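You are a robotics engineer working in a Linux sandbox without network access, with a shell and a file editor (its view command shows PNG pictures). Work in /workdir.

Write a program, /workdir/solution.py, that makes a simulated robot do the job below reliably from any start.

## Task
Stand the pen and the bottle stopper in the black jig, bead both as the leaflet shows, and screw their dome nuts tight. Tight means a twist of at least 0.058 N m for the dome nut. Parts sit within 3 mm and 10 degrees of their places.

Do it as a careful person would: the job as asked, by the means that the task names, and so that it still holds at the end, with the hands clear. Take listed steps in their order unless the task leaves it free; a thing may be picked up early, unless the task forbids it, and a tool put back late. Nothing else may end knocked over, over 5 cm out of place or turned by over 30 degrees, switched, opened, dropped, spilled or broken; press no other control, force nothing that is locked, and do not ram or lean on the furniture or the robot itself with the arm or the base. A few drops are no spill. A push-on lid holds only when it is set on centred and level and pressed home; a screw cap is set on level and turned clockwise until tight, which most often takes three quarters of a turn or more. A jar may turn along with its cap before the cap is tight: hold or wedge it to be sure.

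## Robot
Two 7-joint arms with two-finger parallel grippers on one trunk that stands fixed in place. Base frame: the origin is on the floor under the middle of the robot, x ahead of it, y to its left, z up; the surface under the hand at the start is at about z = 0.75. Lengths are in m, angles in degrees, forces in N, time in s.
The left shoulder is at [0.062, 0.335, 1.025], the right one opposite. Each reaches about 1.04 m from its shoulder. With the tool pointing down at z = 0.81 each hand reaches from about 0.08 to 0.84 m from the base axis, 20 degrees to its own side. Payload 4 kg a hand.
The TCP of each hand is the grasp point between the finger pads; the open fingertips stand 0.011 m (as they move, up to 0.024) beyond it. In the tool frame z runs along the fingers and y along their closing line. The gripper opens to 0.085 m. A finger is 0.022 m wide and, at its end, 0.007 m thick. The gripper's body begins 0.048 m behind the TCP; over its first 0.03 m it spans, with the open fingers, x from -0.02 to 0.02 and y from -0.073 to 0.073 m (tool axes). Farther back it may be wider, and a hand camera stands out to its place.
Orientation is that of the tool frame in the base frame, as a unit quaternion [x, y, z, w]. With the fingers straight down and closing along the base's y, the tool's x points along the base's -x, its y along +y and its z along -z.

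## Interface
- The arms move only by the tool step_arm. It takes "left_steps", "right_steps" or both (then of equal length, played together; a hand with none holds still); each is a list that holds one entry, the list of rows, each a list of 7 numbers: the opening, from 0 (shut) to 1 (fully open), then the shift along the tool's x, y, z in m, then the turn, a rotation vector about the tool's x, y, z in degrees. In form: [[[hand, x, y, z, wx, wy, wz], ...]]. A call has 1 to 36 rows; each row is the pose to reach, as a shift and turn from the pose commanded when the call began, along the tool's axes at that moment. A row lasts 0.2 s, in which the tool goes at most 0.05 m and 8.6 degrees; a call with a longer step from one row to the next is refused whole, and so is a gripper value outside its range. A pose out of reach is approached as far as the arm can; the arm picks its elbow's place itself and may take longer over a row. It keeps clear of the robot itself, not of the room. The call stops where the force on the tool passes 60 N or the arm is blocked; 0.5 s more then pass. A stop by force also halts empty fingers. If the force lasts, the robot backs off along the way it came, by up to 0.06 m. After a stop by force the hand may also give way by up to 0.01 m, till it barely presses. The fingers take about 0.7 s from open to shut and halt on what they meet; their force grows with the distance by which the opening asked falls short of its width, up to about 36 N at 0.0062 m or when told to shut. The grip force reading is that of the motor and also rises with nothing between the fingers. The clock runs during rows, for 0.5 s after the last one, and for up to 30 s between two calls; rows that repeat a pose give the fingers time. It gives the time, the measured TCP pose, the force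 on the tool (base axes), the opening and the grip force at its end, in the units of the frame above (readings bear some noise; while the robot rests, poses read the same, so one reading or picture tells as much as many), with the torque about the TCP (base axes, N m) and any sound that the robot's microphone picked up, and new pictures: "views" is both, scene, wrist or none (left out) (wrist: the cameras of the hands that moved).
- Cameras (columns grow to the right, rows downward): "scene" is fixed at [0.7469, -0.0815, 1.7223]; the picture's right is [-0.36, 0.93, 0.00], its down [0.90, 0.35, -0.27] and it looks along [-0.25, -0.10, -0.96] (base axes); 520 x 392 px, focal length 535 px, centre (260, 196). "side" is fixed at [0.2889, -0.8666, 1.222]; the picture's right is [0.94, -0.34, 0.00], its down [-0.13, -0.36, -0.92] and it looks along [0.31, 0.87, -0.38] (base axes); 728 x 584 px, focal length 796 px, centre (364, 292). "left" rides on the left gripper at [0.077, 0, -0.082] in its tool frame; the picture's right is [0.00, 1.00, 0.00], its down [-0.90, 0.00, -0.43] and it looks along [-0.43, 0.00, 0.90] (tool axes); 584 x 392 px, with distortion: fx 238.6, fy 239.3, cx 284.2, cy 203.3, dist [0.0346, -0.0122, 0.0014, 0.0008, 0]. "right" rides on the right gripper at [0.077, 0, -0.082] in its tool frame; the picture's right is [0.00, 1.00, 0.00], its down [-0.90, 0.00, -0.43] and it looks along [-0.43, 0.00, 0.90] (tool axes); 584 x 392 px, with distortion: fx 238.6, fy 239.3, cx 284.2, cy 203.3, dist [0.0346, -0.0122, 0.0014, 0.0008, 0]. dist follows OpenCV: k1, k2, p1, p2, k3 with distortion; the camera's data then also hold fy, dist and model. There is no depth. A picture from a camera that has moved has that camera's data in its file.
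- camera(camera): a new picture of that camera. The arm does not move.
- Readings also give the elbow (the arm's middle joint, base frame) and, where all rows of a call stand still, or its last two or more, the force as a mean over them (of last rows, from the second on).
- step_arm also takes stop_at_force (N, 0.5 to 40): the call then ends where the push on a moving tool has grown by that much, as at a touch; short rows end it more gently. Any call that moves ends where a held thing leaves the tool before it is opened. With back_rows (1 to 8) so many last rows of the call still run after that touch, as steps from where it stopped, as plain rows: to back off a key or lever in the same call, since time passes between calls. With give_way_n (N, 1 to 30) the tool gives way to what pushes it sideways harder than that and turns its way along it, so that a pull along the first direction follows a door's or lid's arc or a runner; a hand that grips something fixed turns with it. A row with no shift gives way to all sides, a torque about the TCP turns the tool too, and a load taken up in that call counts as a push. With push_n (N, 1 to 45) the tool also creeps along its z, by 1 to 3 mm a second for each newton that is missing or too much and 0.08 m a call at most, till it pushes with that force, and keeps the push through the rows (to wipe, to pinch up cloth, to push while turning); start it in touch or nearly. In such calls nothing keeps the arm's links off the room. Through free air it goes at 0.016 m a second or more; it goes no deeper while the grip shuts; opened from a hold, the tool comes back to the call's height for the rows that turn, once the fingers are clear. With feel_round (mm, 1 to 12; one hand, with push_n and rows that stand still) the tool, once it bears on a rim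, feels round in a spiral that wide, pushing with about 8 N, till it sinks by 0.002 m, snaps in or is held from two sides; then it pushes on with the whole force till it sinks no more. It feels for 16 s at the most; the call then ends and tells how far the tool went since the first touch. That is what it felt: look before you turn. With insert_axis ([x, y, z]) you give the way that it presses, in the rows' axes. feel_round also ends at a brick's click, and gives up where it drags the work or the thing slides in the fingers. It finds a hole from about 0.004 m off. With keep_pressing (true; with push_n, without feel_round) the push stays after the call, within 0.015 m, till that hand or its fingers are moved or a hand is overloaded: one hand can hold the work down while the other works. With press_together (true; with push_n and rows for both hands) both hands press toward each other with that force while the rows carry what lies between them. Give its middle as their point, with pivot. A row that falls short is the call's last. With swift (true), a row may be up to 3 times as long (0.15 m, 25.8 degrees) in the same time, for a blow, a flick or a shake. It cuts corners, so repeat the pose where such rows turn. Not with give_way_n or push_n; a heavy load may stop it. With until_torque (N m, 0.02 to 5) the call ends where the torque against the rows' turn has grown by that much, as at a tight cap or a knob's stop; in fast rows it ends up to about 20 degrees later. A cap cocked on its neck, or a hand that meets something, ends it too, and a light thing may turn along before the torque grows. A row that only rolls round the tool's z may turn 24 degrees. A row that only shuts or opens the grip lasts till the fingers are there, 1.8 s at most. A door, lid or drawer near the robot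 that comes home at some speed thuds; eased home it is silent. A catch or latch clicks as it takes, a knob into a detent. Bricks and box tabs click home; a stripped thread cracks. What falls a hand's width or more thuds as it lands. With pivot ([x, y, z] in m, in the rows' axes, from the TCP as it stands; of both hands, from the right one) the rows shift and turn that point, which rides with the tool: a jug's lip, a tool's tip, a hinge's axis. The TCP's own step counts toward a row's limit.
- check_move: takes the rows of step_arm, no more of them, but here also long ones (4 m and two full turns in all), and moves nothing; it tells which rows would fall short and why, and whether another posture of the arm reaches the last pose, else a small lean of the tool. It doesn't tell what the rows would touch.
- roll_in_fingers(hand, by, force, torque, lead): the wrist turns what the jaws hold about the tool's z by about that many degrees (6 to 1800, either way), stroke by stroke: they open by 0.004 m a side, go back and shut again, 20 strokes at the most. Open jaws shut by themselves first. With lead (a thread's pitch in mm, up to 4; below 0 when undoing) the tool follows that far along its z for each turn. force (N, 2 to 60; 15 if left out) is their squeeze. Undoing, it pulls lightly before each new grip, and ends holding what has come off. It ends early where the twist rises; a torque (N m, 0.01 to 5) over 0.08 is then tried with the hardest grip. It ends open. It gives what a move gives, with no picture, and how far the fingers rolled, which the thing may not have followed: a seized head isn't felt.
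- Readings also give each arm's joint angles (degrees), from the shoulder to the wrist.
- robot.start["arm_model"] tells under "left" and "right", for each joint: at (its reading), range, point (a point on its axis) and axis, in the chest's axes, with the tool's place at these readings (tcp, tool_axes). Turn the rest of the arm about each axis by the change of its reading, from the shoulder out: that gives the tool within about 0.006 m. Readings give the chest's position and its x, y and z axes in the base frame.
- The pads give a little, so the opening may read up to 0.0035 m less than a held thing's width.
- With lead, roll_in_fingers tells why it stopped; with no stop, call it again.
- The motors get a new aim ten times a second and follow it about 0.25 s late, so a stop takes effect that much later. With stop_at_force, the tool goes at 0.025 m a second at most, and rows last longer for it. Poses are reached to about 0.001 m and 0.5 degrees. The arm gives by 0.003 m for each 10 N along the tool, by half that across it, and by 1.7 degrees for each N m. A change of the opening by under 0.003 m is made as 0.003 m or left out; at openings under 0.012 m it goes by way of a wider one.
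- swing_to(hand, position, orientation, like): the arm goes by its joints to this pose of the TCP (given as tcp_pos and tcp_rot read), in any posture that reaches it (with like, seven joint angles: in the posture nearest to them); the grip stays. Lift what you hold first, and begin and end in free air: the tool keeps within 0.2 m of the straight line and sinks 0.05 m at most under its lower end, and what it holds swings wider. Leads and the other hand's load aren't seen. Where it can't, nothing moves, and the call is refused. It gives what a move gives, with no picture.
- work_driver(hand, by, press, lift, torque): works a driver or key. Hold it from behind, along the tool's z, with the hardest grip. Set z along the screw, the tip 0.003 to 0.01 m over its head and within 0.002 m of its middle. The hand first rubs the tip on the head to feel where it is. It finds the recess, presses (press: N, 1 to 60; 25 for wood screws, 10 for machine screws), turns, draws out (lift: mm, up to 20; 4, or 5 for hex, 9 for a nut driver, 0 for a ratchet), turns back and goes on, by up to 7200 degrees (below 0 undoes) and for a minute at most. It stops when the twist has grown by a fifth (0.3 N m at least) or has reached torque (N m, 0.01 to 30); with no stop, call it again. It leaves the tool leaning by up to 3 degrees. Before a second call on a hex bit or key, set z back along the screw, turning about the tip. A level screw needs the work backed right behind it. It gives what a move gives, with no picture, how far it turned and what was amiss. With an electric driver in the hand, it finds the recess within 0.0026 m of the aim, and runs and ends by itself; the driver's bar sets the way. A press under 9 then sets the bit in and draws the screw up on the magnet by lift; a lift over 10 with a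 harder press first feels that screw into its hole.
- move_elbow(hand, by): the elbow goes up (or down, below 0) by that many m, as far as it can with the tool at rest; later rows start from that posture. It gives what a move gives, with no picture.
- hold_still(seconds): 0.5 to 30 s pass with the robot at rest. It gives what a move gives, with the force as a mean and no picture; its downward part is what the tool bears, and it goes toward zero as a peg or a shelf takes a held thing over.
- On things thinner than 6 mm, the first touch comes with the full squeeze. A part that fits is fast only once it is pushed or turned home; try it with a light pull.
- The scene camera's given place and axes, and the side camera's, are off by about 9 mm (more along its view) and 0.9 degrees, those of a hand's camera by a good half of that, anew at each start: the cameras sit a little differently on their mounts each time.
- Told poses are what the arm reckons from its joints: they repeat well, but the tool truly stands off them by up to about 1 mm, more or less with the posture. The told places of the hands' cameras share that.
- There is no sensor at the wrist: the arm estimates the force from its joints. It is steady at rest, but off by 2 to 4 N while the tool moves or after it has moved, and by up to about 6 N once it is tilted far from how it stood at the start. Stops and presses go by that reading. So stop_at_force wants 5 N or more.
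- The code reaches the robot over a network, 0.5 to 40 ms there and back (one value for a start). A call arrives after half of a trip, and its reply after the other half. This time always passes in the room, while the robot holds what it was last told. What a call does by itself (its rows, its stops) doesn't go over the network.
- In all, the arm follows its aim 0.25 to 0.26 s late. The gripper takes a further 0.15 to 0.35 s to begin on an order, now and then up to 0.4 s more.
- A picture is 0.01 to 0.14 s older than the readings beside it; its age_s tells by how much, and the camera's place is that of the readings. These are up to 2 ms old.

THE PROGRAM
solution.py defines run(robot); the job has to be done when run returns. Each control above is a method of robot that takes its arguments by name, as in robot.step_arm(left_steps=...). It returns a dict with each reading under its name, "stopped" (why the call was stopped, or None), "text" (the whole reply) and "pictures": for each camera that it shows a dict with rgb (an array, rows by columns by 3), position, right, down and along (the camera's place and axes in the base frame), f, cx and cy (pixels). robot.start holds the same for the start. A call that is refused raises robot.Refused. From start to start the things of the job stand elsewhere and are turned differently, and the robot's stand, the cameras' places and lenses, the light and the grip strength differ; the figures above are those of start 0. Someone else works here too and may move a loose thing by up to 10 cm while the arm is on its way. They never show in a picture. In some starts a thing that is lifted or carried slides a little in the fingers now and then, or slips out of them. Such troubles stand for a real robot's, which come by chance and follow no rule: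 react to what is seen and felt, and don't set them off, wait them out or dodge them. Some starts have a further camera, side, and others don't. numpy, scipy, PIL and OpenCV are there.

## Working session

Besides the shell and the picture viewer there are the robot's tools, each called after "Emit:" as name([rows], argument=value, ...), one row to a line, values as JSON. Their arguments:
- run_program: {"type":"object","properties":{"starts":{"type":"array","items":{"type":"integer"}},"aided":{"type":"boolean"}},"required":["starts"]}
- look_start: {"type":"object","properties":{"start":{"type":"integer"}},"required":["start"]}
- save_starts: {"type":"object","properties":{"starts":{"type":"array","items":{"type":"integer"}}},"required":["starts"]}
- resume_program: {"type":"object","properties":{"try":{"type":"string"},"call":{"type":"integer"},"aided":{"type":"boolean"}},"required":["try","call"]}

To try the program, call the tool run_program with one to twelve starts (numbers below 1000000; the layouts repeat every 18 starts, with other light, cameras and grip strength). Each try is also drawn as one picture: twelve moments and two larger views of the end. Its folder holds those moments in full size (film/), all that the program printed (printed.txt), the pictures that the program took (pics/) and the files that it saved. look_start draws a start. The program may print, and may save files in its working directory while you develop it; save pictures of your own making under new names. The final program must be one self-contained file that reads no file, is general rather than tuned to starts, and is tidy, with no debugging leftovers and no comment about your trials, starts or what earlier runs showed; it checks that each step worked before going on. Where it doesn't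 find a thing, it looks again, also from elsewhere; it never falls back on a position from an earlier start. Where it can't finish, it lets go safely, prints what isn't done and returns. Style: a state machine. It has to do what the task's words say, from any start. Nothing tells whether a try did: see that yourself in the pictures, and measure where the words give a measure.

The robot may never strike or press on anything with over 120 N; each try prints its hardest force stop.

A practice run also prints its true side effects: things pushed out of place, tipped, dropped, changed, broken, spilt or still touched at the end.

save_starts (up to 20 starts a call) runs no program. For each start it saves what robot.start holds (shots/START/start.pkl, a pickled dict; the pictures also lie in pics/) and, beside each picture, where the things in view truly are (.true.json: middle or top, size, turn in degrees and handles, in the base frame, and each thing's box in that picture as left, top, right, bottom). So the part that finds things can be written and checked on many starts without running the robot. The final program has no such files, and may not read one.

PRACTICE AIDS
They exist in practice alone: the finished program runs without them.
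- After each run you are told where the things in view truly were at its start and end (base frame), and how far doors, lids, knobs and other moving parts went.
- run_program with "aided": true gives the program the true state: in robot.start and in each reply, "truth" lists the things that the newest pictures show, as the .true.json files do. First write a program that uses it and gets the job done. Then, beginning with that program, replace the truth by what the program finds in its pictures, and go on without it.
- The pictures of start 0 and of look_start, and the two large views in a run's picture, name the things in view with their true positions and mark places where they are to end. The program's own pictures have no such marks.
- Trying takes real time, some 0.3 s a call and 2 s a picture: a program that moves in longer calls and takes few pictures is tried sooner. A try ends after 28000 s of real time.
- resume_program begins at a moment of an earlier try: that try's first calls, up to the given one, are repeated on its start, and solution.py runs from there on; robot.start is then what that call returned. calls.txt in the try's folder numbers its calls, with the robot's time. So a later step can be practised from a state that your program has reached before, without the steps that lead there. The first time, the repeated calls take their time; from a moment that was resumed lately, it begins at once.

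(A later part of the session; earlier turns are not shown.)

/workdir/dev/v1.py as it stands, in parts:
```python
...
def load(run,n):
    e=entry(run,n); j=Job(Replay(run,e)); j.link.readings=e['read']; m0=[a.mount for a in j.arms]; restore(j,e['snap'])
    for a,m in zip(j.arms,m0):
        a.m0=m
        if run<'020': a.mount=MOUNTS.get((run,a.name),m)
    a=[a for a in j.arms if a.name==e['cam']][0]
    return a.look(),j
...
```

```bash
cd /workdir && head -c 29000 src/d_job.py
```

```text
# ---------------------------------------------------------------- planning


def either_way(*angles):
    return (0, *(sign * angle for angle in angles for sign in (1, -1)))


def opening_for(kind):
    return SHAPES[kind].width + (0.014 if kind in BEADS else 0.020)


def ranked(options):
    """Of options (cost, gap, item) the items that touch nothing, the cheapest and least crowded first."""
    options = [(cost + 20 * max(0.015 - gap, 0), item) for cost, gap, item in options if gap > 0.5 * MM]
    return [item for _, item in sorted(options, key=lambda option: option[0])]


def first_way(arm, options, purpose):
    """Of options (cost, gap, path) the best path that the arm can follow."""
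    for path in ranked(options):
        if arm.postures(path):
            return path
    raise Trouble(f"the {arm.name} arm has no way to {purpose}")


def standing(held, place, heading):
    """The pose with this heading in which a held part stands upright at a place."""
    R = align(held.axis, EZ)
    return Pose.putting(held.base, place, turn(EZ, heading - 90 - bearing(R[:, 1])) @ R)


def sights(pose, up, back, aside=0.035):
    """Two poses, above, behind and to either side of a pose, from which the camera judges depth."""
    middle = pose.moved(EZ * up - unit(np.cross(EZ, pose.R[:, 1])) * back)
    return [middle.moved(unit(flat(pose.R[:, 1])) * shift) for shift in (aside, -aside)]


def overlooking(arm, place, height, heading=0):
    """A pose at that height from which the hand's camera has a place before it."""
    back = turn(EZ, heading) @ EX * (0.04 + 0.15 * (height - MAT))
    return arm.high(Pose(at(place, height) - back, lean(heading, 20)), height)


@dataclass
class Grasp:
    """How an arm takes a part: the pose, and the part as it then sits in the tool frame."""
    arm: Arm
    pose: Pose
    held: Thing
    onward: list = field(default_factory=list)  # poses that the arm is to follow next without a change of posture

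    @property
    def thing(self):
        return self.held.outside(self.pose)

    @property
    def opening(self):
        return opening_for(self.held.kind)

    @property
    def lifted(self):
        return self.pose.moved(EZ * 0.022)

    @cached_property
    def hovers(self):
        """Poses from which the part is looked at before it is taken."""
        if self.held.kind in BEADS:
            return [self.arm.high(sights(self.pose, 0.035, 0.025, 0)[0], 0)]
        far, near = sorted(sights(self.pose, 0.07, 0.02, 0.025), key=self.arm.chain.slack)
        reached = self.arm.high(far, 0)
        return [near.moved(reached.p - far.p), reached]

    @cached_property
    def path(self):
        return [self.arm.high(self.hovers[0]), *self.hovers, self.lifted, self.pose, self.lifted, self.arm.high(self.lifted)]


def grasp_poses(arm, thing, ground):
    """Poses, each with a cost, at which the fingers can close on a part."""
    if thing.upright:
        for tilt, swerve in product((20, 27), either_way(15, 30, 50, 70, 90)):
            heading = arm.heading(thing.base) + swerve
            corner = thing.base - turn(EZ, heading) @ EX * 0.005 + EZ * 0.0012
            yield 0.02 * (tilt - 20) + 0.001 * abs(swerve), Pose.putting(CORNER, corner, lean(heading, tilt))
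        return
    socket = SOCKETS[thing.kind]
    for tilt, roll in product((45, 40, 50, 35), either_way(3, 6, 9, 12, 15)):
        spot = thing.base + thing.axis * (socket.grasp + 2 * PAD * np.cos(np.radians(tilt)))
        rolled = turn(thing.axis, roll)
        bite = min(socket.bite, spot[2] - ground - 0.0012 - opening_for(thing.kind) / 2 * abs(np.sin(np.radians(roll))))
        R = rolled @ lean(bearing(-thing.axis), tilt)
        yield 0.004 * abs(tilt - 45) + 0.01 * abs(roll), Pose.putting(CORNER, spot - rolled @ EZ * bite, R)


def stand_ways(bench, arm, held, post):
    """Paths: high over the socket, just over it, and as deep into it as the fingers may go."""
    socket = post.socket
    for swerve in either_way(20, 40, 60):
        over = standing(held, at(post.place, socket.top), arm.heading(post.place) + 180 - 10 * arm.chain.side + swerve)
        fingers = over.world([CORNER, CORNER * (-1, 1, 1)])[:, 2].min()
        deep = over.moved(-EZ * min(socket.top - socket.foot + 0.001, fingers - socket.top - 0.0015))
        away = deep.moved(-deep.R[:, 2] * 0.06)
        gap = bench.clearance(trace([over, deep, away], 0.02), opening_for(held.kind), [post])
        watching = [cost for cost, pose in watch_poses(arm.partner, post, over) if arm.partner.chain.slack(pose) > 0.02]
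        if watching:
            path = [arm.high(over, CRUISE + 0.03), over.moved(EZ * 0.018), deep, away]
            yield 0.002 * abs(swerve) + min(watching), gap, path


def thread_ways(bench, arm, held, post):
    """Paths: high over the rod, two sights of it, the bead on its tip, and the bead on its seat."""
    for swerve in either_way(10, 20, 30, 45):
        over = standing(held, at(post.place, post.tip), arm.heading(post.place) + swerve)
        seat = over.moved(EZ * (post.seat - post.tip))
        path = [*sights(over, 0.012, 0.022), over, seat]
        gap = bench.clearance(trace(path, 0.02), opening_for(held.kind), [post])
        yield 0.002 * abs(swerve), gap, [arm.high(path[0]), *path]


def watch_poses(arm, post, other):
    """Poses, each with a cost, from which the camera looks across the fingers of the other hand at a socket."""
    facing = other.R[:, 1] * np.sign(other.R[:, 1] @ (post.place - arm.chain.shoulder))
    for swerve, distance, tilt in product(either_way(15, 30, 45), (0.14, 0.17), (80, 70)):
        heading = bearing(facing) + swerve
        pose = Pose(at(post.place, MAT + 0.134) - turn(EZ, heading) @ EX * distance, lean(heading, tilt))
        yield 0.003 * abs(swerve) + 3 * distance - 0.003 * tilt, pose


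def watch_ways(bench, arm, post, other):
    for cost, pose in watch_poses(arm, post, other):
        path = [arm.high(pose), pose]
        yield cost, bench.clearance(trace(path, 0.03), STROKE), path


def hold_ways(bench, arm, post):
    """Paths: high, behind the standing part, and with the fingers round it just above the socket."""
    for heading, tilt in product(either_way(10, 20, 30, 40), (80, 75)):
        hold = Pose.putting([0, 0, 0.012], at(post.place, HOLD), lean(heading, tilt))
        behind = hold.moved(-hold.R[:, 2] * 0.05)
        gap = bench.clearance([behind, hold], opening_for(post.name) + 0.005, [post])
        cost = 0.002 * abs(heading - arm.heading(post.place)) + 0.02 * (80 - tilt)
        yield cost, gap + 0.003, [arm.high(behind, CRUISE + 0.01), behind, hold]


def turn_ways(arm, post):
    """Paths: high, two sights of the nut, over it, and with the fingers round it as upright as reach allows."""
    heading = arm.heading(post.place)
    for tilt in np.arange(0, 10, 0.5):
        grip = Pose.putting([0, 0, FINGERTIP + 0.002], at(post.place, post.tip - 0.003), lean(heading, tilt))
        over = Pose.putting([0, 0, FINGERTIP], at(post.place, post.tip + 0.022), lean(heading, tilt + 12))
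        path = [*sights(over, 0, 0.012), over, grip.moved(EZ * 0.008), grip]
        yield tilt, np.inf, [arm.high(path[0]), *path]


# ---------------------------------------------------------------- the job


class State(Enum):
    ORIENT = "orient"
    SURVEY = "survey"
    CHOOSE = "choose"
    LOCATE = "locate"
    PICK = "pick"
    STAND = "stand"
    SEAT = "seat"
    THREAD = "thread"
    TIGHTEN = "tighten"
    RECOVER = "recover"
    FINISH = "finish"
    DONE = "done"


class Job:
    """The state machine: each state is a method that returns the next state, or raises Trouble."""

    PATIENCE = 7              # troubles at one step before it is given up

    def __init__(self, robot):
        self.link, self.bench = Link(robot), Bench()
        self.arms = [Arm(self.link, self.bench, name) for name in ("left", "right")]
        self.arms[0].partner, self.arms[1].partner = self.arms[::-1]
        self.post = None      # the post that is worked on
        self.grasp = None     # the grasp that is planned or made
        self.loaded = False
        self.looks = 0        # looks at a part that has not stayed in its place
        self.failed = []      # grasps that came to nothing
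        self.troubles = Counter()

    def run(self):
        state = State.ORIENT
        while state is not State.DONE:
            state = self.advance(state)

    def advance(self, state):
        try:
            return getattr(self, state.value)()
        except Trouble as trouble:
            print(f"{state.value}: {trouble}")
            self.troubles[self.step(self.post)] += 1
            if state in (State.LOCATE, State.PICK):
                self.failed.append(self.grasp)
            return State.FINISH if self.troubles[self.step(self.post)] > self.PATIENCE + 2 else State.RECOVER

    @staticmethod
    def step(post):
        return post and (post.name, len(post.missing))

    @property
    def attempt(self):
        return self.troubles[self.step(self.post)]

    # ------------------------------------------------------------ looking

    def look_from(self, arm, pose):
        arm.partner.retire()
        arm.travel([arm.high(pose), pose])
        return arm.look()

    def orient(self):
        """Find the tray, and learn how the hands' cameras truly sit."""
        bench = self.bench
        for arm in self.arms:
            arm.grip(SIGHTING)
            arm.retire()
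        for x, y in product((0.62, 0.45), either_way(0.25)):
            arm = self.arms[y < 0]
            tray, score = find_tray(self.look_from(arm, overlooking(arm, [x, y], CRUISE + 0.10)))
            if score > 1.1:
                break
        else:
            raise Trouble("the tray is not to be seen")
        for arm in (arm, arm.partner):
            side = arm.chain.side
            views = [self.look_from(arm, overlooking(arm, tray.world([0, 0.05 * side, 0]), CRUISE + 0.02))]
            for swerve, shift in ((-30, 0.19), (30, 0.13)):
                place = tray.world([0, shift * side, 0])
                views.append(self.look_from(arm, overlooking(arm, place, MAT + 0.125, arm.heading(place) + swerve)))
            arm.mount, agreeing = calibrate(views, tray)
            if agreeing < 4:
                raise Trouble(f"the {arm.name} camera's views disagree")
            tray, _ = refine_frame(views[:1], tray_solids, tray, 0.02, TRAY[1])
        bench.tray = tray
        return State.SURVEY

    def note_jig(self, views):
        """Find the jig, first near its last place and then anywhere; it stands loose."""
        frame, score = find_jig(views, self.bench) if self.bench.jig else (None, 0)
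        if score < 1.5:
            frame, score = find_jig(views, self.bench, anywhere=True)
        if score < 1.1:
            raise Trouble("the jig is not to be seen")
        self.bench.set_jig(frame)

    def note_beads(self, view):
        """Replace what is known of the beads in sight by what the view shows."""
        bench = self.bench
        others = bench.columns([thing for thing in bench.loose if thing.kind in BEADS])
        view = view.covered(column_cloud(*column) for column in others)
        seen = find_beads(view, bench.tray)
        bench.loose = [thing for thing in bench.loose if thing.kind in LEAFLET or not (
            view.shows_well(thing.middle) or any(np.linalg.norm(thing.middle - new.middle) < 0.01 for new in seen))] + seen

    def survey(self):
        """Look over the tray with both hands, at each attempt from elsewhere."""
        bench, views = self.bench, []
        x, y, swerve = ((0, 0.10, 0), (0.03, 0.18, 30), (-0.05, 0.03, -20), (-0.04, 0.2, -20))[self.attempt % 4]
        for arm in sorted(self.arms, key=lambda arm: arm.waiting):
            side = arm.chain.side
            views.append(self.look_from(arm, overlooking(arm, bench.tray.world([x, y * side, 0]), CRUISE, -swerve * side)))
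        self.note_jig(views)
        bench.loose = []
        for post in bench.posts.values():
            above = [view for view in views if view.shows_well(at(post.place, post.socket.top))]
            if above and not post.beads:
                post.stands = any(socket_filled(view, post, bench.tray) for view in above)
            if not post.stands:
                found = filter(None, (find_lying(view, post.name, bench.tray) for view in views))
                bench.loose += sorted((thing for thing in found if thing.score > 1.0), key=lambda thing: -thing.score)[:1]
        for view in views:
            self.note_beads(view)
        return State.CHOOSE

    # ------------------------------------------------------------ taking a part

    def choose(self):
        """Go on with the leaflet's next step."""
        posts = [post for post in self.bench.posts.values()
                 if not post.tight and self.troubles[self.step(post)] < self.PATIENCE]
        if not posts:
            return State.FINISH
        self.post = max(posts, key=lambda post: len(post.missing) or np.inf)
        if not self.post.missing:
            return State.TIGHTEN
        kind = self.post.missing[0]
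        things = [thing for thing in self.bench.loose if thing.kind == kind]
        if not things:
            raise Trouble(f"no {kind} is to be seen")
        self.grasp = self.plan_grasp(things, self.arms)
        return State.LOCATE

    def ways(self, grasp):
        """The ways in which a held part may be put in its place."""
        ways = stand_ways if grasp.held.kind in LEAFLET else thread_ways
        return ways(self.bench, grasp.arm, grasp.held, self.post)

    def plan_grasp(self, things, arms):
        """The best grasp of one of these parts that leads on to its place."""
        options = []
        for thing, arm in product(things, arms):
            errand = np.linalg.norm(flat(thing.base - arm.chain.shoulder)) + 0.3 * np.linalg.norm(flat(thing.base - self.post.place))
            for cost, pose in grasp_poses(arm, thing, self.bench.ground(thing.middle)):
                grasp = Grasp(arm, pose, thing.inside(pose))
                if min(map(arm.chain.slack, (pose, grasp.lifted))) > 0:
                    gap = self.bench.clearance(trace(grasp.path[:-2], 0.02), grasp.opening, [thing])
                    cost += 0.2 * sum(other.arm is arm and other.pose.near(pose, 0.02, 10) for other in self.failed)
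                    options.append((cost + errand + 0.05 * arm.waiting, gap + 0.004 * (thing.kind in LEAFLET), grasp))
        grasps = ranked(options)
        for in_one_posture, grasp in product((True, False), grasps):
            if grasp.arm.postures(grasp.path):
                for path in ranked(self.ways(grasp)):
                    if grasp.arm.postures(grasp.path * in_one_posture + path):
                        return replace(grasp, onward=path * in_one_posture)
        raise Trouble(f"there is no way to take the {things[0].kind}")

    def locate(self):
        """Look at the part from close by, and see that it is still where it was."""
        bench, grasp, arm, former = self.bench, self.grasp, self.grasp.arm, self.grasp.thing
        arm.partner.retire()
        arm.opening = grasp.opening
        arm.travel(grasp.path[:2], grasp.path[2:] + grasp.onward)
        views = [arm.look()]
        if former.kind in BEADS:
            self.note_beads(views[0])
            things = [thing for thing in bench.loose if thing.kind == former.kind]
        else:
            arm.move(grasp.hovers[1])
            views.append(arm.look())
            things = list(filter(None, [laid(views, former, bench.tray)]))
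            for thing in things:
                bench.note_rests(thing)
            bench.loose = [other for other in bench.loose if other.kind != former.kind] + things
        things = [thing for thing in things if np.linalg.norm(thing.middle - former.middle) < 0.006]
        if not things:
            self.looks += 1
            if self.looks % 3 == 0:
                raise Trouble(f"the {former.kind} isn't where it was")
            return State.CHOOSE if any(thing.kind == former.kind for thing in bench.loose) else State.SURVEY
        self.grasp = self.plan_grasp(things, [arm])
        return State.PICK if self.grasp.pose.near(grasp.pose, 0.02, 16) else State.LOCATE

    def check_load(self):
        arm, held = self.grasp.arm, self.grasp.held
        if not -0.0045 < arm.width - held.shape.width < 0.002:
            self.loaded = arm.width > 0.003
            raise Trouble(f"the fingers don't hold the {held.kind}")

    def pick(self):
        grasp, arm = self.grasp, self.grasp.arm
        arm.settle(grasp.lifted)
        if arm.feel(grasp.pose) and arm.pose.p[2] - grasp.pose.p[2] > 0.002:
            raise Trouble(f"something is in the way of the fingers at the {grasp.held.kind}")
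        arm.grip(0)
        self.loaded = True
        self.check_load()
        self.bench.loose = [thing for thing in self.bench.loose if np.linalg.norm(thing.middle - grasp.thing.middle) > MM]
        arm.move(grasp.lifted, step=0.01)
        return State.THREAD if grasp.held.kind in BEADS else State.STAND

    def release(self):
        self.grasp.arm.grip(self.grasp.opening - 0.003)
        self.loaded = False

    # ------------------------------------------------------------ standing the pen and the stopper

    def watch(self, arm):
        """A view from an arm that is set by the jig in it."""
        view, score = registered(arm.look(), self.bench)
        if score < 0.9:
            raise Trouble("the jig is not to be seen")
        return view

    def stand(self):
        """Stand the held part in its socket while the other hand watches from the side."""
        post, grasp, arm, watcher = self.post, self.grasp, self.grasp.arm, self.grasp.arm.partner
        path = first_way(arm, self.ways(grasp), "the socket")
        arm.travel(path[:1], path[1:])
        self.check_load()
        watcher.opening = STROKE
        watcher.travel(first_way(watcher, watch_ways(self.bench, watcher, post, path[1]), "watch the socket"))
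        over = self.aim(path[1])
        try:
            self.insert(arm, post, grasp.held)
        except Trouble:
            arm.glide([arm.pose.raised_to(over.p[2])], 0.004, stop_at_force=10)
            raise
        self.release()
        post.stands = True
        return State.SEAT

    def aim(self, over):
        """Bring the held part upright over its socket, by what the other hand sees of it."""
        post, grasp, arm = self.post, self.grasp, self.grasp.arm
        arm.settle(over)
        for _ in range(4):
            self.check_load()
            hand = arm.pose
            seen = refine_long([self.watch(arm.partner)], grasp.held.outside(hand), hand.R.T[::2], [hand.R[:, 1]], 0.012)
            if seen.score < 1.0:
                raise Trouble(f"the {post.name} is not to be seen in the fingers")
            across = hand.R[:, 1]
            seen = seen.moved(across * ((self.watch(arm).told.p - seen.base) @ across))
            grasp.held = seen.inside(hand)
            over = Pose.putting(grasp.held.base, at(post.place, post.socket.top + 0.008), align(seen.axis, EZ) @ hand.R)
            arm.settle(over)
            if np.linalg.norm(flat(seen.base - post.place)) < 0.002 and angle_between(seen.axis, EZ) < 3:
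                return over
        raise Trouble(f"the {post.name} doesn't come to hang straight")

    def seat(self):
        """See that the part that was let go stands at its full depth; else take it once more and press it home."""
        post, grasp, arm = self.post, self.grasp, self.grasp.arm
        for _ in range(3):
            inserted = arm.pose
            arm.move(inserted.moved(-inserted.R[:, 2] * 0.06))
            view = self.watch(arm.partner)
            part = find_post([view], post)
            proud = proudness(view, part)
            if part.score < 1.2:
                raise Trouble(f"the {post.name} is not seen to stand")
            if proud < 0.0035:
                break
            arm.settle(inserted.moved(EZ * proud))
            arm.grip(0)
            with suppress(Trouble):
                self.insert(arm, post, part.moved(EZ * proud).inside(arm.pose))
            self.release()
        arm.partner.retire()
        return State.CHOOSE

    @staticmethod
    def insert(arm, post, held):
        """Lower a part into its socket, as deep as the fingers may go, and feel it past any catch."""
        socket, start = post.socket, arm.pose
        fingers = start.world([CORNER, CORNER * (-1, 1, 1)])[:, 2].min()
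        way = min(start.world(held.base)[2] - socket.foot + 0.001, fingers - socket.top - 0.0015)
        if arm.feel(start.moved(-EZ * way), 12):
            for _ in range(4):
                before = arm.pose.p[2]
                arm.play([np.zeros(6)] * 3, push_n=10, feel_round=2, insert_axis=(-EZ @ arm.pose.R).tolist())
                if before - arm.pose.p[2] < 0.0007 or start.p[2] - arm.pose.p[2] > way - 0.002:
                    break
        if start.p[2] - arm.pose.p[2] < way - 0.005:
            raise Trouble(f"the {post.name} doesn't go into its socket")

    # ------------------------------------------------------------ beading

    def sight_post(self, arm, path):
        """Look at the post from the path's two sights; gives the views and the place of the rod's tip."""
        arm.travel(path[:2], path[2:])
        views = [arm.look(0.12)]
        arm.move(path[2], step=0.025)
        views.append(arm.look(0.12))
        part = find_post(views, self.post)
        if part.score < 1.2:
            raise Trouble(f"the {self.post.name} is not to be seen in its socket")
        return views, at(part.base + part.axis * part.shape.length, self.post.tip)

    def thread(self):
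        """Put the held bead or nut on the rod."""
        post, grasp, arm, kind = self.post, self.grasp, self.grasp.arm, self.grasp.held.kind
        views, tip = self.sight_post(arm, first_way(arm, self.ways(grasp), "the rod"))
        self.check_load()
        seen = find_held(views, grasp.held)
        held = grasp.held.moved(seen.middle - grasp.held.middle)
        over = Pose.putting(held.base, tip, arm.pose.R)
        goes_on = self.nut_goes_on if kind == "nut" else self.bead_goes_on
        ring = [turn(EZ, angle) @ unit(flat(over.R[:, 1])) * 0.0026 for angle in (0, 180, 60, 240, 120, 300)]
        for miss in [np.zeros(3), *ring]:
            arm.settle(over.moved(miss + EZ * 0.005))
            if goes_on(arm, held, over.moved(miss)):
                self.release()
                post.beads.append(kind)
                arm.move(arm.pose.raised_to(over.p[2] + 0.025))
                return State.CHOOSE
            arm.settle(arm.pose.raised_to(over.p[2] + 0.005))
        raise Trouble(f"the {kind} doesn't go on the rod")

    def nut_goes_on(self, arm, held, over):
        """Press the nut on the rod's tip. If the thread has caught it, the beads come along at a light pull."""
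        arm.feel(over.moved(-EZ * 0.0055))
        self.check_load()
        pressed = arm.look()
        arm.settle(pressed.hand.moved(EZ * 0.015))
        if likeness(pressed, arm.look(), pressed.hand.world(held.base) - EZ * 0.04) < 0.77:
            return False
        arm.feel(pressed.hand.moved(-EZ * 0.002))
        return True

    def bead_goes_on(self, arm, held, over):
        """If the rod enters the bead, slide the bead down till it is felt to rest on the one below."""
        post = self.post
        arm.feel(over.moved(-EZ * 0.007))
        self.check_load()
        if over.p[2] - arm.pose.p[2] < 0.004:
            return False
        foot, point = arm.pose.world(held.base), at(post.place, post.socket.foot)
        seat = arm.pose.moved((point - foot) * (foot[2] - post.seat) / (foot[2] - point[2]))
        stopped = seat.p[2] + 0.004 < arm.pose.p[2] and not arm.glide([seat.moved(EZ * 0.003)], 0.005, stop_at_force=8)
        if not stopped and not arm.feel(seat.moved(-EZ * 0.005)):
            arm.move(over.moved(EZ * 0.01), step=0.01)
            raise Trouble(f"the {held.kind} finds nothing to rest on")
        return True

    # ------------------------------------------------------------ tightening

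    def tighten(self):
        """Hold the standing part with one hand and roll its nut tight with the other."""
        bench, post = self.bench, self.post
        turner = min(self.arms, key=lambda arm: np.linalg.norm(flat(post.place - arm.chain.shoulder)))
        holder = turner.partner
        turner.retire()
        above, behind, hold = first_way(holder, hold_ways(bench, holder, post), f"hold the {post.name}")
        holder.opening = opening_for(post.name) + 0.005
        holder.travel([above, behind], [hold])
        self.watch(holder)
        try:
            holder.move(hold.moved(-hold.R[:, 2] * 0.02))
            holder.feel(hold)
            if abs(holder.grip(post.socket.squeeze) - SHAPES[post.name].width) > 0.005:
                raise Trouble(f"the fingers don't hold the {post.name}")
            self.roll_nut(turner, post)
        finally:
            holder.grip(opening_for(post.name) + 0.005)
            holder.move(behind)
        if nut_gap(holder.look(), post) > 0.0025:
            raise Trouble(f"the nut isn't down on the beads of the {post.name}")
        post.tight = True
        return State.CHOOSE

    def roll_nut(self, arm, post):
        path = first_way(arm, turn_ways(arm, post), "the nut")
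        arm.opening = opening_for("nut")
        views, tip = self.sight_post(arm, path)
        if find_post(views, replace(post, beads=post.beads[:-1])).score > find_post(views, post).score + 0.1:
            post.beads.pop()
            raise Trouble(f"the nut isn't on the {post.name}")
        over, near, grip = (pose.moved(flat(tip - post.place)) for pose in path[3:])
        try:
            arm.settle(over, near, grip)
            if abs(arm.grip(NUT.width - 0.0035) - NUT.width) > 0.002:
                raise Trouble("the fingers don't hold the nut")
            stops = 0
            for _ in range(8):
                stops += "twist" in self.link.call("roll_in_fingers", hand=arm.name, by=1200, force=20,
                                                   torque=TIGHT, lead=PITCH)["text"]
                if stops == 3:
                    return
            raise Trouble("the nut doesn't get tight")
        finally:
            arm.grip(opening_for("nut"))
            rolled = grip.R.T @ arm.pose.R
            arm.move(*(Pose(pose.p, pose.R @ rolled) for pose in (near, over)))
            arm.retire()

    # ------------------------------------------------------------ setbacks and the end

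    def put_back(self):
        """Set what is held down where it was taken."""
        grasp, arm = self.grasp, self.grasp.arm
        if not arm.pose.near(grasp.pose, 0.03, 5):
            arm.travel([arm.high(grasp.lifted), grasp.lifted], [grasp.pose])
        arm.feel(grasp.pose)
        self.release()

    def recover(self):
        """Come clear of the work, and start over with empty hands and a fresh look."""
        if self.loaded:
            self.grasp.arm.partner.retire()
            self.loaded = self.grasp.arm.width > 0.003
        if self.loaded:
            self.put_back()
        return State.SURVEY if self.bench.tray else State.ORIENT

    def finish(self):
        for clear in [self.put_back] * self.loaded + [arm.retire for arm in self.arms]:
            try:
                clear()
            except Trouble as trouble:
                print(f"finish: {trouble}")
        for post in self.bench.posts.values():
            if post.tight:
                print(f"The {post.name} is beaded and its nut is tight.")
            else:
                print(f"Not done at the {post.name}: {', '.join(post.missing + ['tightening'])}.")
        return State.DONE


def run(robot):
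    Job(robot).run()
```

```bash
cd /workdir && tail -c +29001 src/d_job.py; cat dev/wrap.py
```

```text
# ================= development wrapper
import pickle, time, sys, os
np.set_printoptions(suppress=True, linewidth=200)
def mm(v, n=1): return (np.asarray(v, float) * 1000).round(n).tolist()
class Spy:
    def __init__(s, robot):
        s.r = robot; s.start = robot.start; s.Refused = robot.Refused; s.n = 0; s.truth = robot.start.get('truth') or []; s.calls = []; s.views = []; s.state = ''; s.job = None; s.marks = []
    def __getattr__(s, c):
        def f(**a):
            s.n += 1
            try: r = getattr(s.r, c)(**a)
            except s.Refused as e: print('   ! refused', s.n, c, str(e)[:100]); raise
            if r.get('truth'): s.truth = r['truth']
            s.calls.append((s.n, s.state, c, a, {k: v for k, v in r.items() if k not in ('pictures', 'arm_model')}))
            x = ' | '.join(l for l in r['text'].split('\n') if l and not l.startswith(('clock', 'left_', 'right_', 'chest', 'left joints', 'right joints')))
            x = __import__('re').sub(r'stops so far: \d+(, the hardest at \d+ N)?( \| )?', '', x)
            if c != 'camera' and x and 'changed by as much' not in x and 'fingers rolled' not in x: print('   !', s.n, r.get('clock'), x[:170])
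            if 'fingers rolled' in x: NOTES.append('roll ' + x.split('fingers rolled: ')[1].split()[0] + '!' * ('twist' in x))
            if c == 'camera':
                j = s.job; arm = [m for m in j.arms if m.name == a['camera']]; p = dict(r['pictures'][a['camera']])
                p['rgb'] = cv2.imencode('.png', p['rgb'])[1]
                s.views.append(dict(n=s.n, state=s.state, cam=a['camera'], pic=p, truth=r.get('truth'), mount=arm and (arm[0].mount.p, arm[0].mount.R), snap=snap(j),
                                    read={k: v for k, v in j.link.readings.items() if k not in ('pictures', 'arm_model', 'truth')}))
            return r
        return f
    def near(s, kind, p):
        c = [t for t in s.truth if kind in t['name'].split()]
        return min(c, key=lambda t: np.linalg.norm(np.array(t['centre']) - p), default=None)
    def err(s, th):
        t = s.near(th.kind, th.middle)
        return '' if t is None else f"err {mm(th.middle - t['centre'])} tilt {t['tilt']}"
def plain(o):
    if isinstance(o, Arm): return ('#Arm', o.name)
    if isinstance(o, (Pose, Thing, Post, Bench, Grasp)): return ('#' + type(o).__name__, {k: plain(v) for k, v in o.__dict__.items()})
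    if isinstance(o, dict): return {k: plain(v) for k, v in o.items()}
    if isinstance(o, list): return [plain(v) for v in o]
    return o
def unplain(o, job):
    if isinstance(o, tuple) and o and isinstance(o[0], str) and o[0][0] == '#':
        if o[0] == '#Arm': return [a for a in job.arms if a.name == o[1]][0]
        c = globals()[o[0][1:]]; x = Bench() if c is Bench else object.__new__(c); x.__dict__.update({k: unplain(v, job) for k, v in o[1].items()}); return x
    if isinstance(o, dict): return {k: unplain(v, job) for k, v in o.items()}
    if isinstance(o, list): return [unplain(v, job) for v in o]
    return o
def snap(j):
    return dict(bench=plain(j.bench), post=j.post and j.post.name, arms=[(plain(a.mount), a.opening) for a in j.arms],
                rest={k: plain(v) for k, v in j.__dict__.items() if k not in ('link', 'bench', 'arms', 'post', 'troubles')}, troubles=dict(j.troubles))
def restore(j, d):
    j.bench.__dict__.update(unplain(d['bench'], j).__dict__); j.post = j.bench.posts.get(d['post']); j.troubles = Counter(d['troubles'])
    for a, (m, o) in zip(j.arms, d['arms']): a.mount, a.opening = unplain(m, j), o
    j.__dict__.update({k: unplain(v, j) for k, v in d['rest'].items()})
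NOTES = []
def watch(name, show):
    f = globals()[name]
    def g(*a, **k):
        r = f(*a, **k)
        try:
            x = show(r, *a, **k)
            if x: NOTES.append(x)
        except Exception as e: NOTES.append(f'{name}?{e!r}')
        return r
    globals()[name] = g
def run(robot):
    spy = Spy(robot)
    if RESUME: spy.start = dict(spy.start, pictures=pickle.load(open('/workdir/shots/0/start.pkl', 'rb'))['pictures'])
    job = spy.job = Job(spy); state = State.ORIENT
    watch('find_tray', lambda r, v: f'tray {mm(r[0].p[:2],0)} {bearing(r[0].R[:,0]):.1f} s{r[1]:.1f}')
    watch('calibrate', lambda r, *a: f'cal {mm(r[0].p)} {rotvec(r[0].R).round(2).tolist()} n{r[1]}')
    watch('find_jig', lambda r, v, b, *a, **k: f'jig {mm((r[0].p - (b.jig.p if b.jig else 0))[:2])} {bearing(r[0].R[:,0]):.1f} s{r[1]:.1f}')
    watch('registered', lambda r, v, b: f'reg {mm(r[0].told.p - v.told.p)} s{r[1]:.1f}')
    watch('find_post', lambda r, v, p: f'post tip {mm((r.base + r.axis * r.shape.length - p.place)[:2])} s{r.score:.1f} {spy.err(r)}')
    watch('find_held', lambda r, v, t: f'held {mm(r.middle - t.middle)} t{angle_between(r.axis, t.axis):.0f} s{r.score:.1f} {spy.err(r.outside(v[-1].hand))}')
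    watch('refine_long', lambda r, v, t, *a: spy.state != 'survey' and f'long {mm(barrel(r) - barrel(t))} t{angle_between(r.axis, t.axis):.1f} s{r.score:.1f} {spy.err(r)}')
    watch('likeness', lambda r, *a: f'like {r:.2f}')
    watch('nut_gap', lambda r, *a: f'gap {r * 1000:.1f}')
    watch('proudness', lambda r, *a: f'proud {r * 1000:.1f}')
    feel = Arm.feel
    def felt(arm, pose, force=6):
        r = feel(arm, pose, force); NOTES.append(f'feel {"T" if r else "f"}{(arm.pose.p[2] - pose.p[2]) * 1000:.1f}'); return r
    Arm.feel = felt
    base = 0
    if RESUME:
        m = [m for m in pickle.load(open(f'/workdir/runs/{RESUME[0]}/log.pkl', 'rb'))['marks'] if m[0] == RESUME[1]][-1]
        restore(job, m[2]); state = State(m[1]); spy.n = base = m[0]
    def save(): pickle.dump(dict(views=spy.views, calls=spy.calls, marks=spy.marks), open('log.pkl', 'wb'))
    try:
        while state is not State.DONE:
            spy.state = state.value; n = spy.n; t = time.process_time(); spy.marks.append((n, state.value, snap(job)))
            new = job.advance(state); x = ''
            if state is State.SURVEY: x = ' '.join(f"{t.kind[:4]}{'' if t.upright else '~'}:{t.score:.1f}" + (f"({np.linalg.norm(t.middle - spy.near(t.kind, t.middle)['centre']) * 1000:.0f})" if spy.near(t.kind, t.middle) else '') for t in job.bench.loose)
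            if state is State.CHOOSE and new is State.LOCATE: x = f'== {job.post.name} {job.grasp.held.kind} {job.grasp.arm.name} {mm(job.grasp.thing.middle, 0)}'
            if state is State.LOCATE and new is State.PICK: x = f's{job.grasp.held.score:.1f} {spy.err(job.grasp.thing)}'
            if state is State.PICK: x = f'w {job.grasp.arm.width}'
            print(n, round(job.link.readings['clock']), state.value, x, ' | '.join(NOTES), f'({time.process_time() - t:.0f}s)'); NOTES.clear(); sys.stdout.flush()
            state = new
            if STOP(job, state): break
    finally:
        save(); sys.stdout.write('\n' * QUIET)
RESUME = None; QUIET = 0
STOP = lambda job, state: False
```

```bash
cd /workdir && cat dev/mc.py dev/mc2.py dev/v1.py dev/stat.py dev/ed.py; ls runs | tail -12; cat shots/0/pics/000_scene.true.json | python -c "import json,sys; d=json.load(sys.stdin); [print(t) for t in (d if isinstance(d,list) else d.get('things',d))]" | cut -c1-200
```

```text
__name__='x'
exec(open('/workdir/dev/plan.py').read())
rng=np.random.default_rng(int(sys.argv[1])); res=[]
for it in range(int(sys.argv[2])):
    n=rng.choice(list(OFF)); m,j=setup(n); b=j.bench
    for a in j.arms: a.opening=0.035; a.retire()
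    order=[(p,k) for ks in zip(*LEAFLET.values()) for p,k in zip(LEAFLET,ks)]
    step=rng.integers(14)
    for p in b.posts.values(): p.stands=True
    b.loose=[t for t in b.loose if t.kind in BEADS]
    for p,k in order[:step]:
        c=[t for t in b.loose if t.kind==k]; b.loose.remove(c[rng.integers(len(c))]); b.posts[p].beads.append(k)
    p,k=order[step]; j.post=b.posts[p]; c=[t for t in b.loose if t.kind==k]; t=c[rng.integers(len(c))]; b.loose.remove(t)
    while True:
        u=t.moved(turn(EZ,rng.uniform(0,360))@EX*rng.uniform(0.03,0.1)); r=u.shape.width/2
        if (np.abs(b.tray.local(u.base)[:2])>np.subtract(TRAY,r)).any(): continue
        dj=np.linalg.norm(np.maximum(np.abs(b.jig.local(u.base)[:2])-PLATE,0))-r
        do=min(np.hypot(u.base[0]-x,u.base[1]-y)-rr-r for x,y,rr,_ in b.columns())
        if min(dj,do)>0.002: break
    b.loose.append(u); t0=time.time()
    try: g=j.plan_grasp([u],j.arms); ok=True
    except Trouble: ok=False
    res.append((ok,min(dj,do)))
    if not ok: print('fail layout',n,k,'step',step,'at',mm:=(b.tray.local(u.base)[:2]*1000).round(),f'jig {dj*1000:.0f} other {do*1000:.0f} {time.time()-t0:.0f}s',flush=True)
R=np.array(res); print(len(R),R[:,0].mean(),[(g,int((R[:,1]>g).sum()),round(R[R[:,1]>g,0].mean(),2)) for g in(0.005,0.01,0.02)])
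__name__='x'
exec(open('/workdir/dev/plan.py').read())
rng=np.random.default_rng(int(sys.argv[1])); res=[]
for it in range(int(sys.argv[2])):
    n=rng.choice(list(OFF)); m,j=setup(n); b=j.bench
    for a in j.arms: a.opening=0.035; a.retire()
    k=sys.argv[3]
    if k=='stopper': b.posts['pen'].stands=True; b.loose=[t for t in b.loose if t.kind!='pen']
    j.post=b.posts[k]; t=[t for t in b.loose if t.kind==k][0]; b.loose.remove(t); tries=0
    while True:
        tries+=1
        u=t.moved(turn(EZ,rng.uniform(0,360))@EX*rng.uniform(0.03,0.1)); u.base[2]=MAT+u.shape.width/2; B=u.balls()
        if (np.abs(b.tray.local(B[:,:3])[:,:2])>TRAY).any(): continue
        dj=(np.linalg.norm(np.maximum(np.abs(b.jig.local(B[:,:3])[:,:2])-PLATE,0),axis=1)-B[:,3]).min()
        do=min((np.hypot(B[:,0]-x,B[:,1]-y)-rr-B[:,3]).min() for x,y,rr,_ in b.columns())
        if min(dj,do)>0.004: break
    b.loose.append(u); t0=time.time()
    try: g=j.plan_grasp([u],j.arms); ok=True
    except Trouble: ok=False
    res.append((ok,min(dj,do),tries))
    print(ok,'layout',n,k,'shift',((u.base-t.base)[:2]*1000).round(),f'jig {dj*1000:.0f} other {do*1000:.0f} {time.time()-t0:.0f}s',flush=True)
R=np.array(res); print(len(R),R[:,0].mean(),R[:,2].mean())
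import pickle,sys,time; sys.path.insert(0,'/workdir/dev')
from mont import *
for f in ('a_base','b_arm','c_vision','d_job'): exec(open(f'/workdir/src/{f}.py').read())
_w=open('/workdir/dev/wrap.py').read(); exec(_w[:_w.index('NOTES = []')])
_L={}
def log(run):
    if run not in _L: _L[run]=pickle.load(open(f'/workdir/runs/{run}/log.pkl','rb'))
    return _L[run]
class Replay:
    def __init__(s,run,e):
        n=int(run.split('start')[1]); s.start=dict(pickle.load(open(f'/workdir/shots/{n%18}/start.pkl','rb'))); s.read=e['read']; s.e=e
    def camera(s,camera): return dict(pictures={camera:dict(s.e['pic'],rgb=cv2.imdecode(s.e['pic']['rgb'],1))})
def entry(run,n): return [e for e in log(run)['views'] if e['n']==n][0]
def load(run,n):
    e=entry(run,n); j=Job(Replay(run,e)); j.link.readings=e['read']; m0=[a.mount for a in j.arms]; restore(j,e['snap'])
    for a,m in zip(j.arms,m0):
        a.m0=m
        if run<'020': a.mount=MOUNTS.get((run,a.name),m)
    a=[a for a in j.arms if a.name==e['cam']][0]
    return a.look(),j
import os
MOUNTS={k:Pose(*v) for k,v in pickle.load(open('/workdir/v/mounts.pkl','rb')).items()} if os.path.exists('/workdir/v/mounts.pkl') else {}
def views(run,*states): return [e['n'] for e in log(run)['views'] if not states or e['state'] in states]
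def truth(run,n,kind,p=None):
    c=[t for t in entry(run,n)['truth'] or [] if kind in t['name'].split()]
    return min(c,key=lambda t:0 if p is None else np.linalg.norm(np.array(t['centre'])-p),default=None)
def overlay(v,solids=(),centre=None,r=25,s=5,label='',mask=False):
    im=np.clip(v.colour[:,:,::-1],0,255).astype(np.uint8).copy()
    if mask: im[cv2.morphologyEx(v.free,cv2.MORPH_GRADIENT,np.ones((2,2)))>0]=(255,0,255)
    if centre is None: x0=y0=0
    else:
        u,w=v.project(centre); x0=int(np.clip(u-r,0,im.shape[1]-2*r)); y0=int(np.clip(w-r,0,im.shape[0]-2*r)); im=im[y0:y0+2*r,x0:x0+2*r]
    im=up(im,s)
    for S in solids:
        P,W=outline(v,S)
        for (a,b),w in zip(v.project(P),W):
            c=(int((a-x0+0.5)*s),int((b-y0+0.5)*s))
            if abs(c[0])<1e4 and abs(c[1])<1e4: cv2.rectangle(im,(c[0]-(s>3),c[1]-(s>3)),c,(0,255,0) if not w[2:].any() else (0,0,255),-1)
    cv2.putText(im,label,(3,14),0,0.45,(0,0,0),3); cv2.putText(im,label,(3,14),0,0.45,(255,255,255),1)
    return im
def calls(run,a,b):
    for n,st,c,ar,r in log(run)['calls']:
        if a<=n<=b and c!='camera':
            h='left' if 'left_steps' in ar or ar.get('hand')=='left' else 'right'
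            print(n,st,c,h[0],{k:v for k,v in ar.items() if k in('stop_at_force','push_n')},r['clock'],r[h+'_tcp_pos'],r[h+'_ft_force'],r[h+'_gripper_width'],(r['stopped'] or '')[:60])
import re,sys,glob,numpy as np
for d in sorted(glob.glob(f'/workdir/runs/{sys.argv[1]}_start*')):
    T=open(d+'/printed.txt').read().split('\n'); kind=''; H=[];F=[];L=[]
    for l in T:
        m=re.search(r'== (\w+) (\w+)',l)
        if m: kind=m[2]; post=m[1]
        m=re.search(r'held \[(.*?)\] t(\d+) s([\d.]+)(?: err \[(.*?)\] tilt (\d+))?',l)
        if m:
            s=np.linalg.norm(eval(m[1])); H.append(f"{kind[:2]}{s:.1f}/{m[2]}/{m[5]}")
            F.append(kind[:2]+','.join(re.findall(r'feel (\S+)',l)))
        if re.search(r'\d+ locate\s+\(',l): L.append(kind)
    print(d.split('/')[-1],' '.join(H)); print('    ',' '.join(F), 'relooks',L)
def sub(f,*pairs):
    p=f'/workdir/src/{f}.py'; s=open(p).read()
    for a,b in zip(pairs[::2],pairs[1::2]):
        assert s.count(a)==1,(s.count(a),a)
        s=s.replace(a,b)
    open(p,'w').write(s)
def between(f,a,b,new):
    p=f'/workdir/src/{f}.py'; s=open(p).read(); assert s.count(a)==1,(s.count(a),a)
    i=s.index(a); j=s.index(b,i+1) if b else len(s)
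    open(p,'w').write(s[:i]+new+s[j:])
022_start0
023_start0
024_start0
025_start0
026_start108
026_start219
026_start330
026_start441
026_start552
026_start663
027_start663
028_start663
{'name': 'pen blank', 'centre': [0.676, -0.065, 0.794], 'size': [0.011, 0.011, 0.16], 'yaw': 0.0, 'tilt': 90, 'foot_top_z': [0.788, 0.8], 'box': [238, 287, 328, 323]}
{'name': 'round pink bead', 'centre': [0.57, -0.205, 0.783], 'size': [0.019, 0.019, 0.015], 'yaw': -90.0, 'tilt': 0, 'foot_top_z': [0.776, 0.791], 'box': [224, 215, 234, 225]}
{'name': 'gold spacer', 'centre': [0.666, 0.065, 0.78], 'size': [0.014, 0.014, 0.008], 'yaw': -90.0, 'tilt': 0, 'foot_top_z': [0.776, 0.784], 'box': [352, 323, 361, 331]}
{'name': 'faceted white bead', 'centre': [0.595, 0.12, 0.783], 'size': [0.017, 0.017, 0.014], 'yaw': -90.0, 'tilt': 0, 'foot_top_z': [0.776, 0.79], 'box': [395, 294, 405, 304]}
{'name': 'gold spacer', 'centre': [0.547, -0.26, 0.78], 'size': [0.014, 0.014, 0.008], 'yaw': -90.0, 'tilt': 0, 'foot_top_z': [0.776, 0.784], 'box': [201, 194, 209, 202]}
{'name': 'round purple bead', 'centre': [0.643, 0.12, 0.783], 'size': [0.019, 0.019, 0.015], 'yaw': -90.0, 'tilt': 0, 'foot_top_z': [0.776, 0.791], 'box': [386, 320, 398, 332]}
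{'name': 'silver spacer', 'centre': [0.522, -0.205, 0.78], 'size': [0.014, 0.014, 0.008], 'yaw': -90.0, 'tilt': 0, 'foot_top_z': [0.776, 0.784], 'box': [235, 192, 243, 200]}
{'name': 'bottle stopper', 'centre': [0.512, -0.078, 0.794], 'size': [0.025, 0.025, 0.132], 'yaw': -177.0, 'tilt': 90, 'foot_top_z': [0.781, 0.807], 'box': [272, 200, 343, 228]}
{'name': 'silver spacer', 'centre': [0.57, 0.065, 0.78], 'size': [0.014, 0.014, 0.008], 'yaw': -90.0, 'tilt': 0, 'foot_top_z': [0.776, 0.784], 'box': [369, 270, 378, 278]}
{'name': 'round teal bead', 'centre': [0.522, 0.065, 0.783], 'size': [0.019, 0.019, 0.015], 'yaw': -90.0, 'tilt': 0, 'foot_top_z': [0.776, 0.791], 'box': [377, 243, 388, 253]}
{'name': 'gold spacer', 'centre': [0.595, -0.26, 0.78], 'size': [0.014, 0.014, 0.008], 'yaw': -90.0, 'tilt': 0, 'foot_top_z': [0.776, 0.784], 'box': [191, 219, 199, 227]}
{'name': 'faceted blue bead', 'centre': [0.618, 0.065, 0.783], 'size': [0.017, 0.017, 0.014], 'yaw': -90.0, 'tilt': 0, 'foot_top_z': [0.776, 0.79], 'box': [360, 295, 370, 305]}
{'name': 'gold spacer', 'centre': [0.643, -0.26, 0.78], 'size': [0.014, 0.014, 0.008], 'yaw': -90.0, 'tilt': 0, 'foot_top_z': [0.776, 0.784], 'box': [181, 243, 189, 252]}
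{'name': 'round yellow bead', 'centre': [0.618, -0.205, 0.783], 'size': [0.019, 0.019, 0.015], 'yaw': -90.0, 'tilt': 0, 'foot_top_z': [0.776, 0.791], 'box': [213, 240, 224, 250]}
{'name': 'dome nut', 'centre': [0.547, 0.12, 0.784], 'size': [0.015, 0.015, 0.017], 'yaw': -90.0, 'tilt': 0, 'foot_top_z': [0.776, 0.793], 'box': [403, 268, 413, 277]}
{'name': 'dome nut', 'centre': [0.666, -0.205, 0.784], 'size': [0.015, 0.015, 0.017], 'yaw': -90.0, 'tilt': 0, 'foot_top_z': [0.776, 0.793], 'box': [204, 266, 213, 275]}
```

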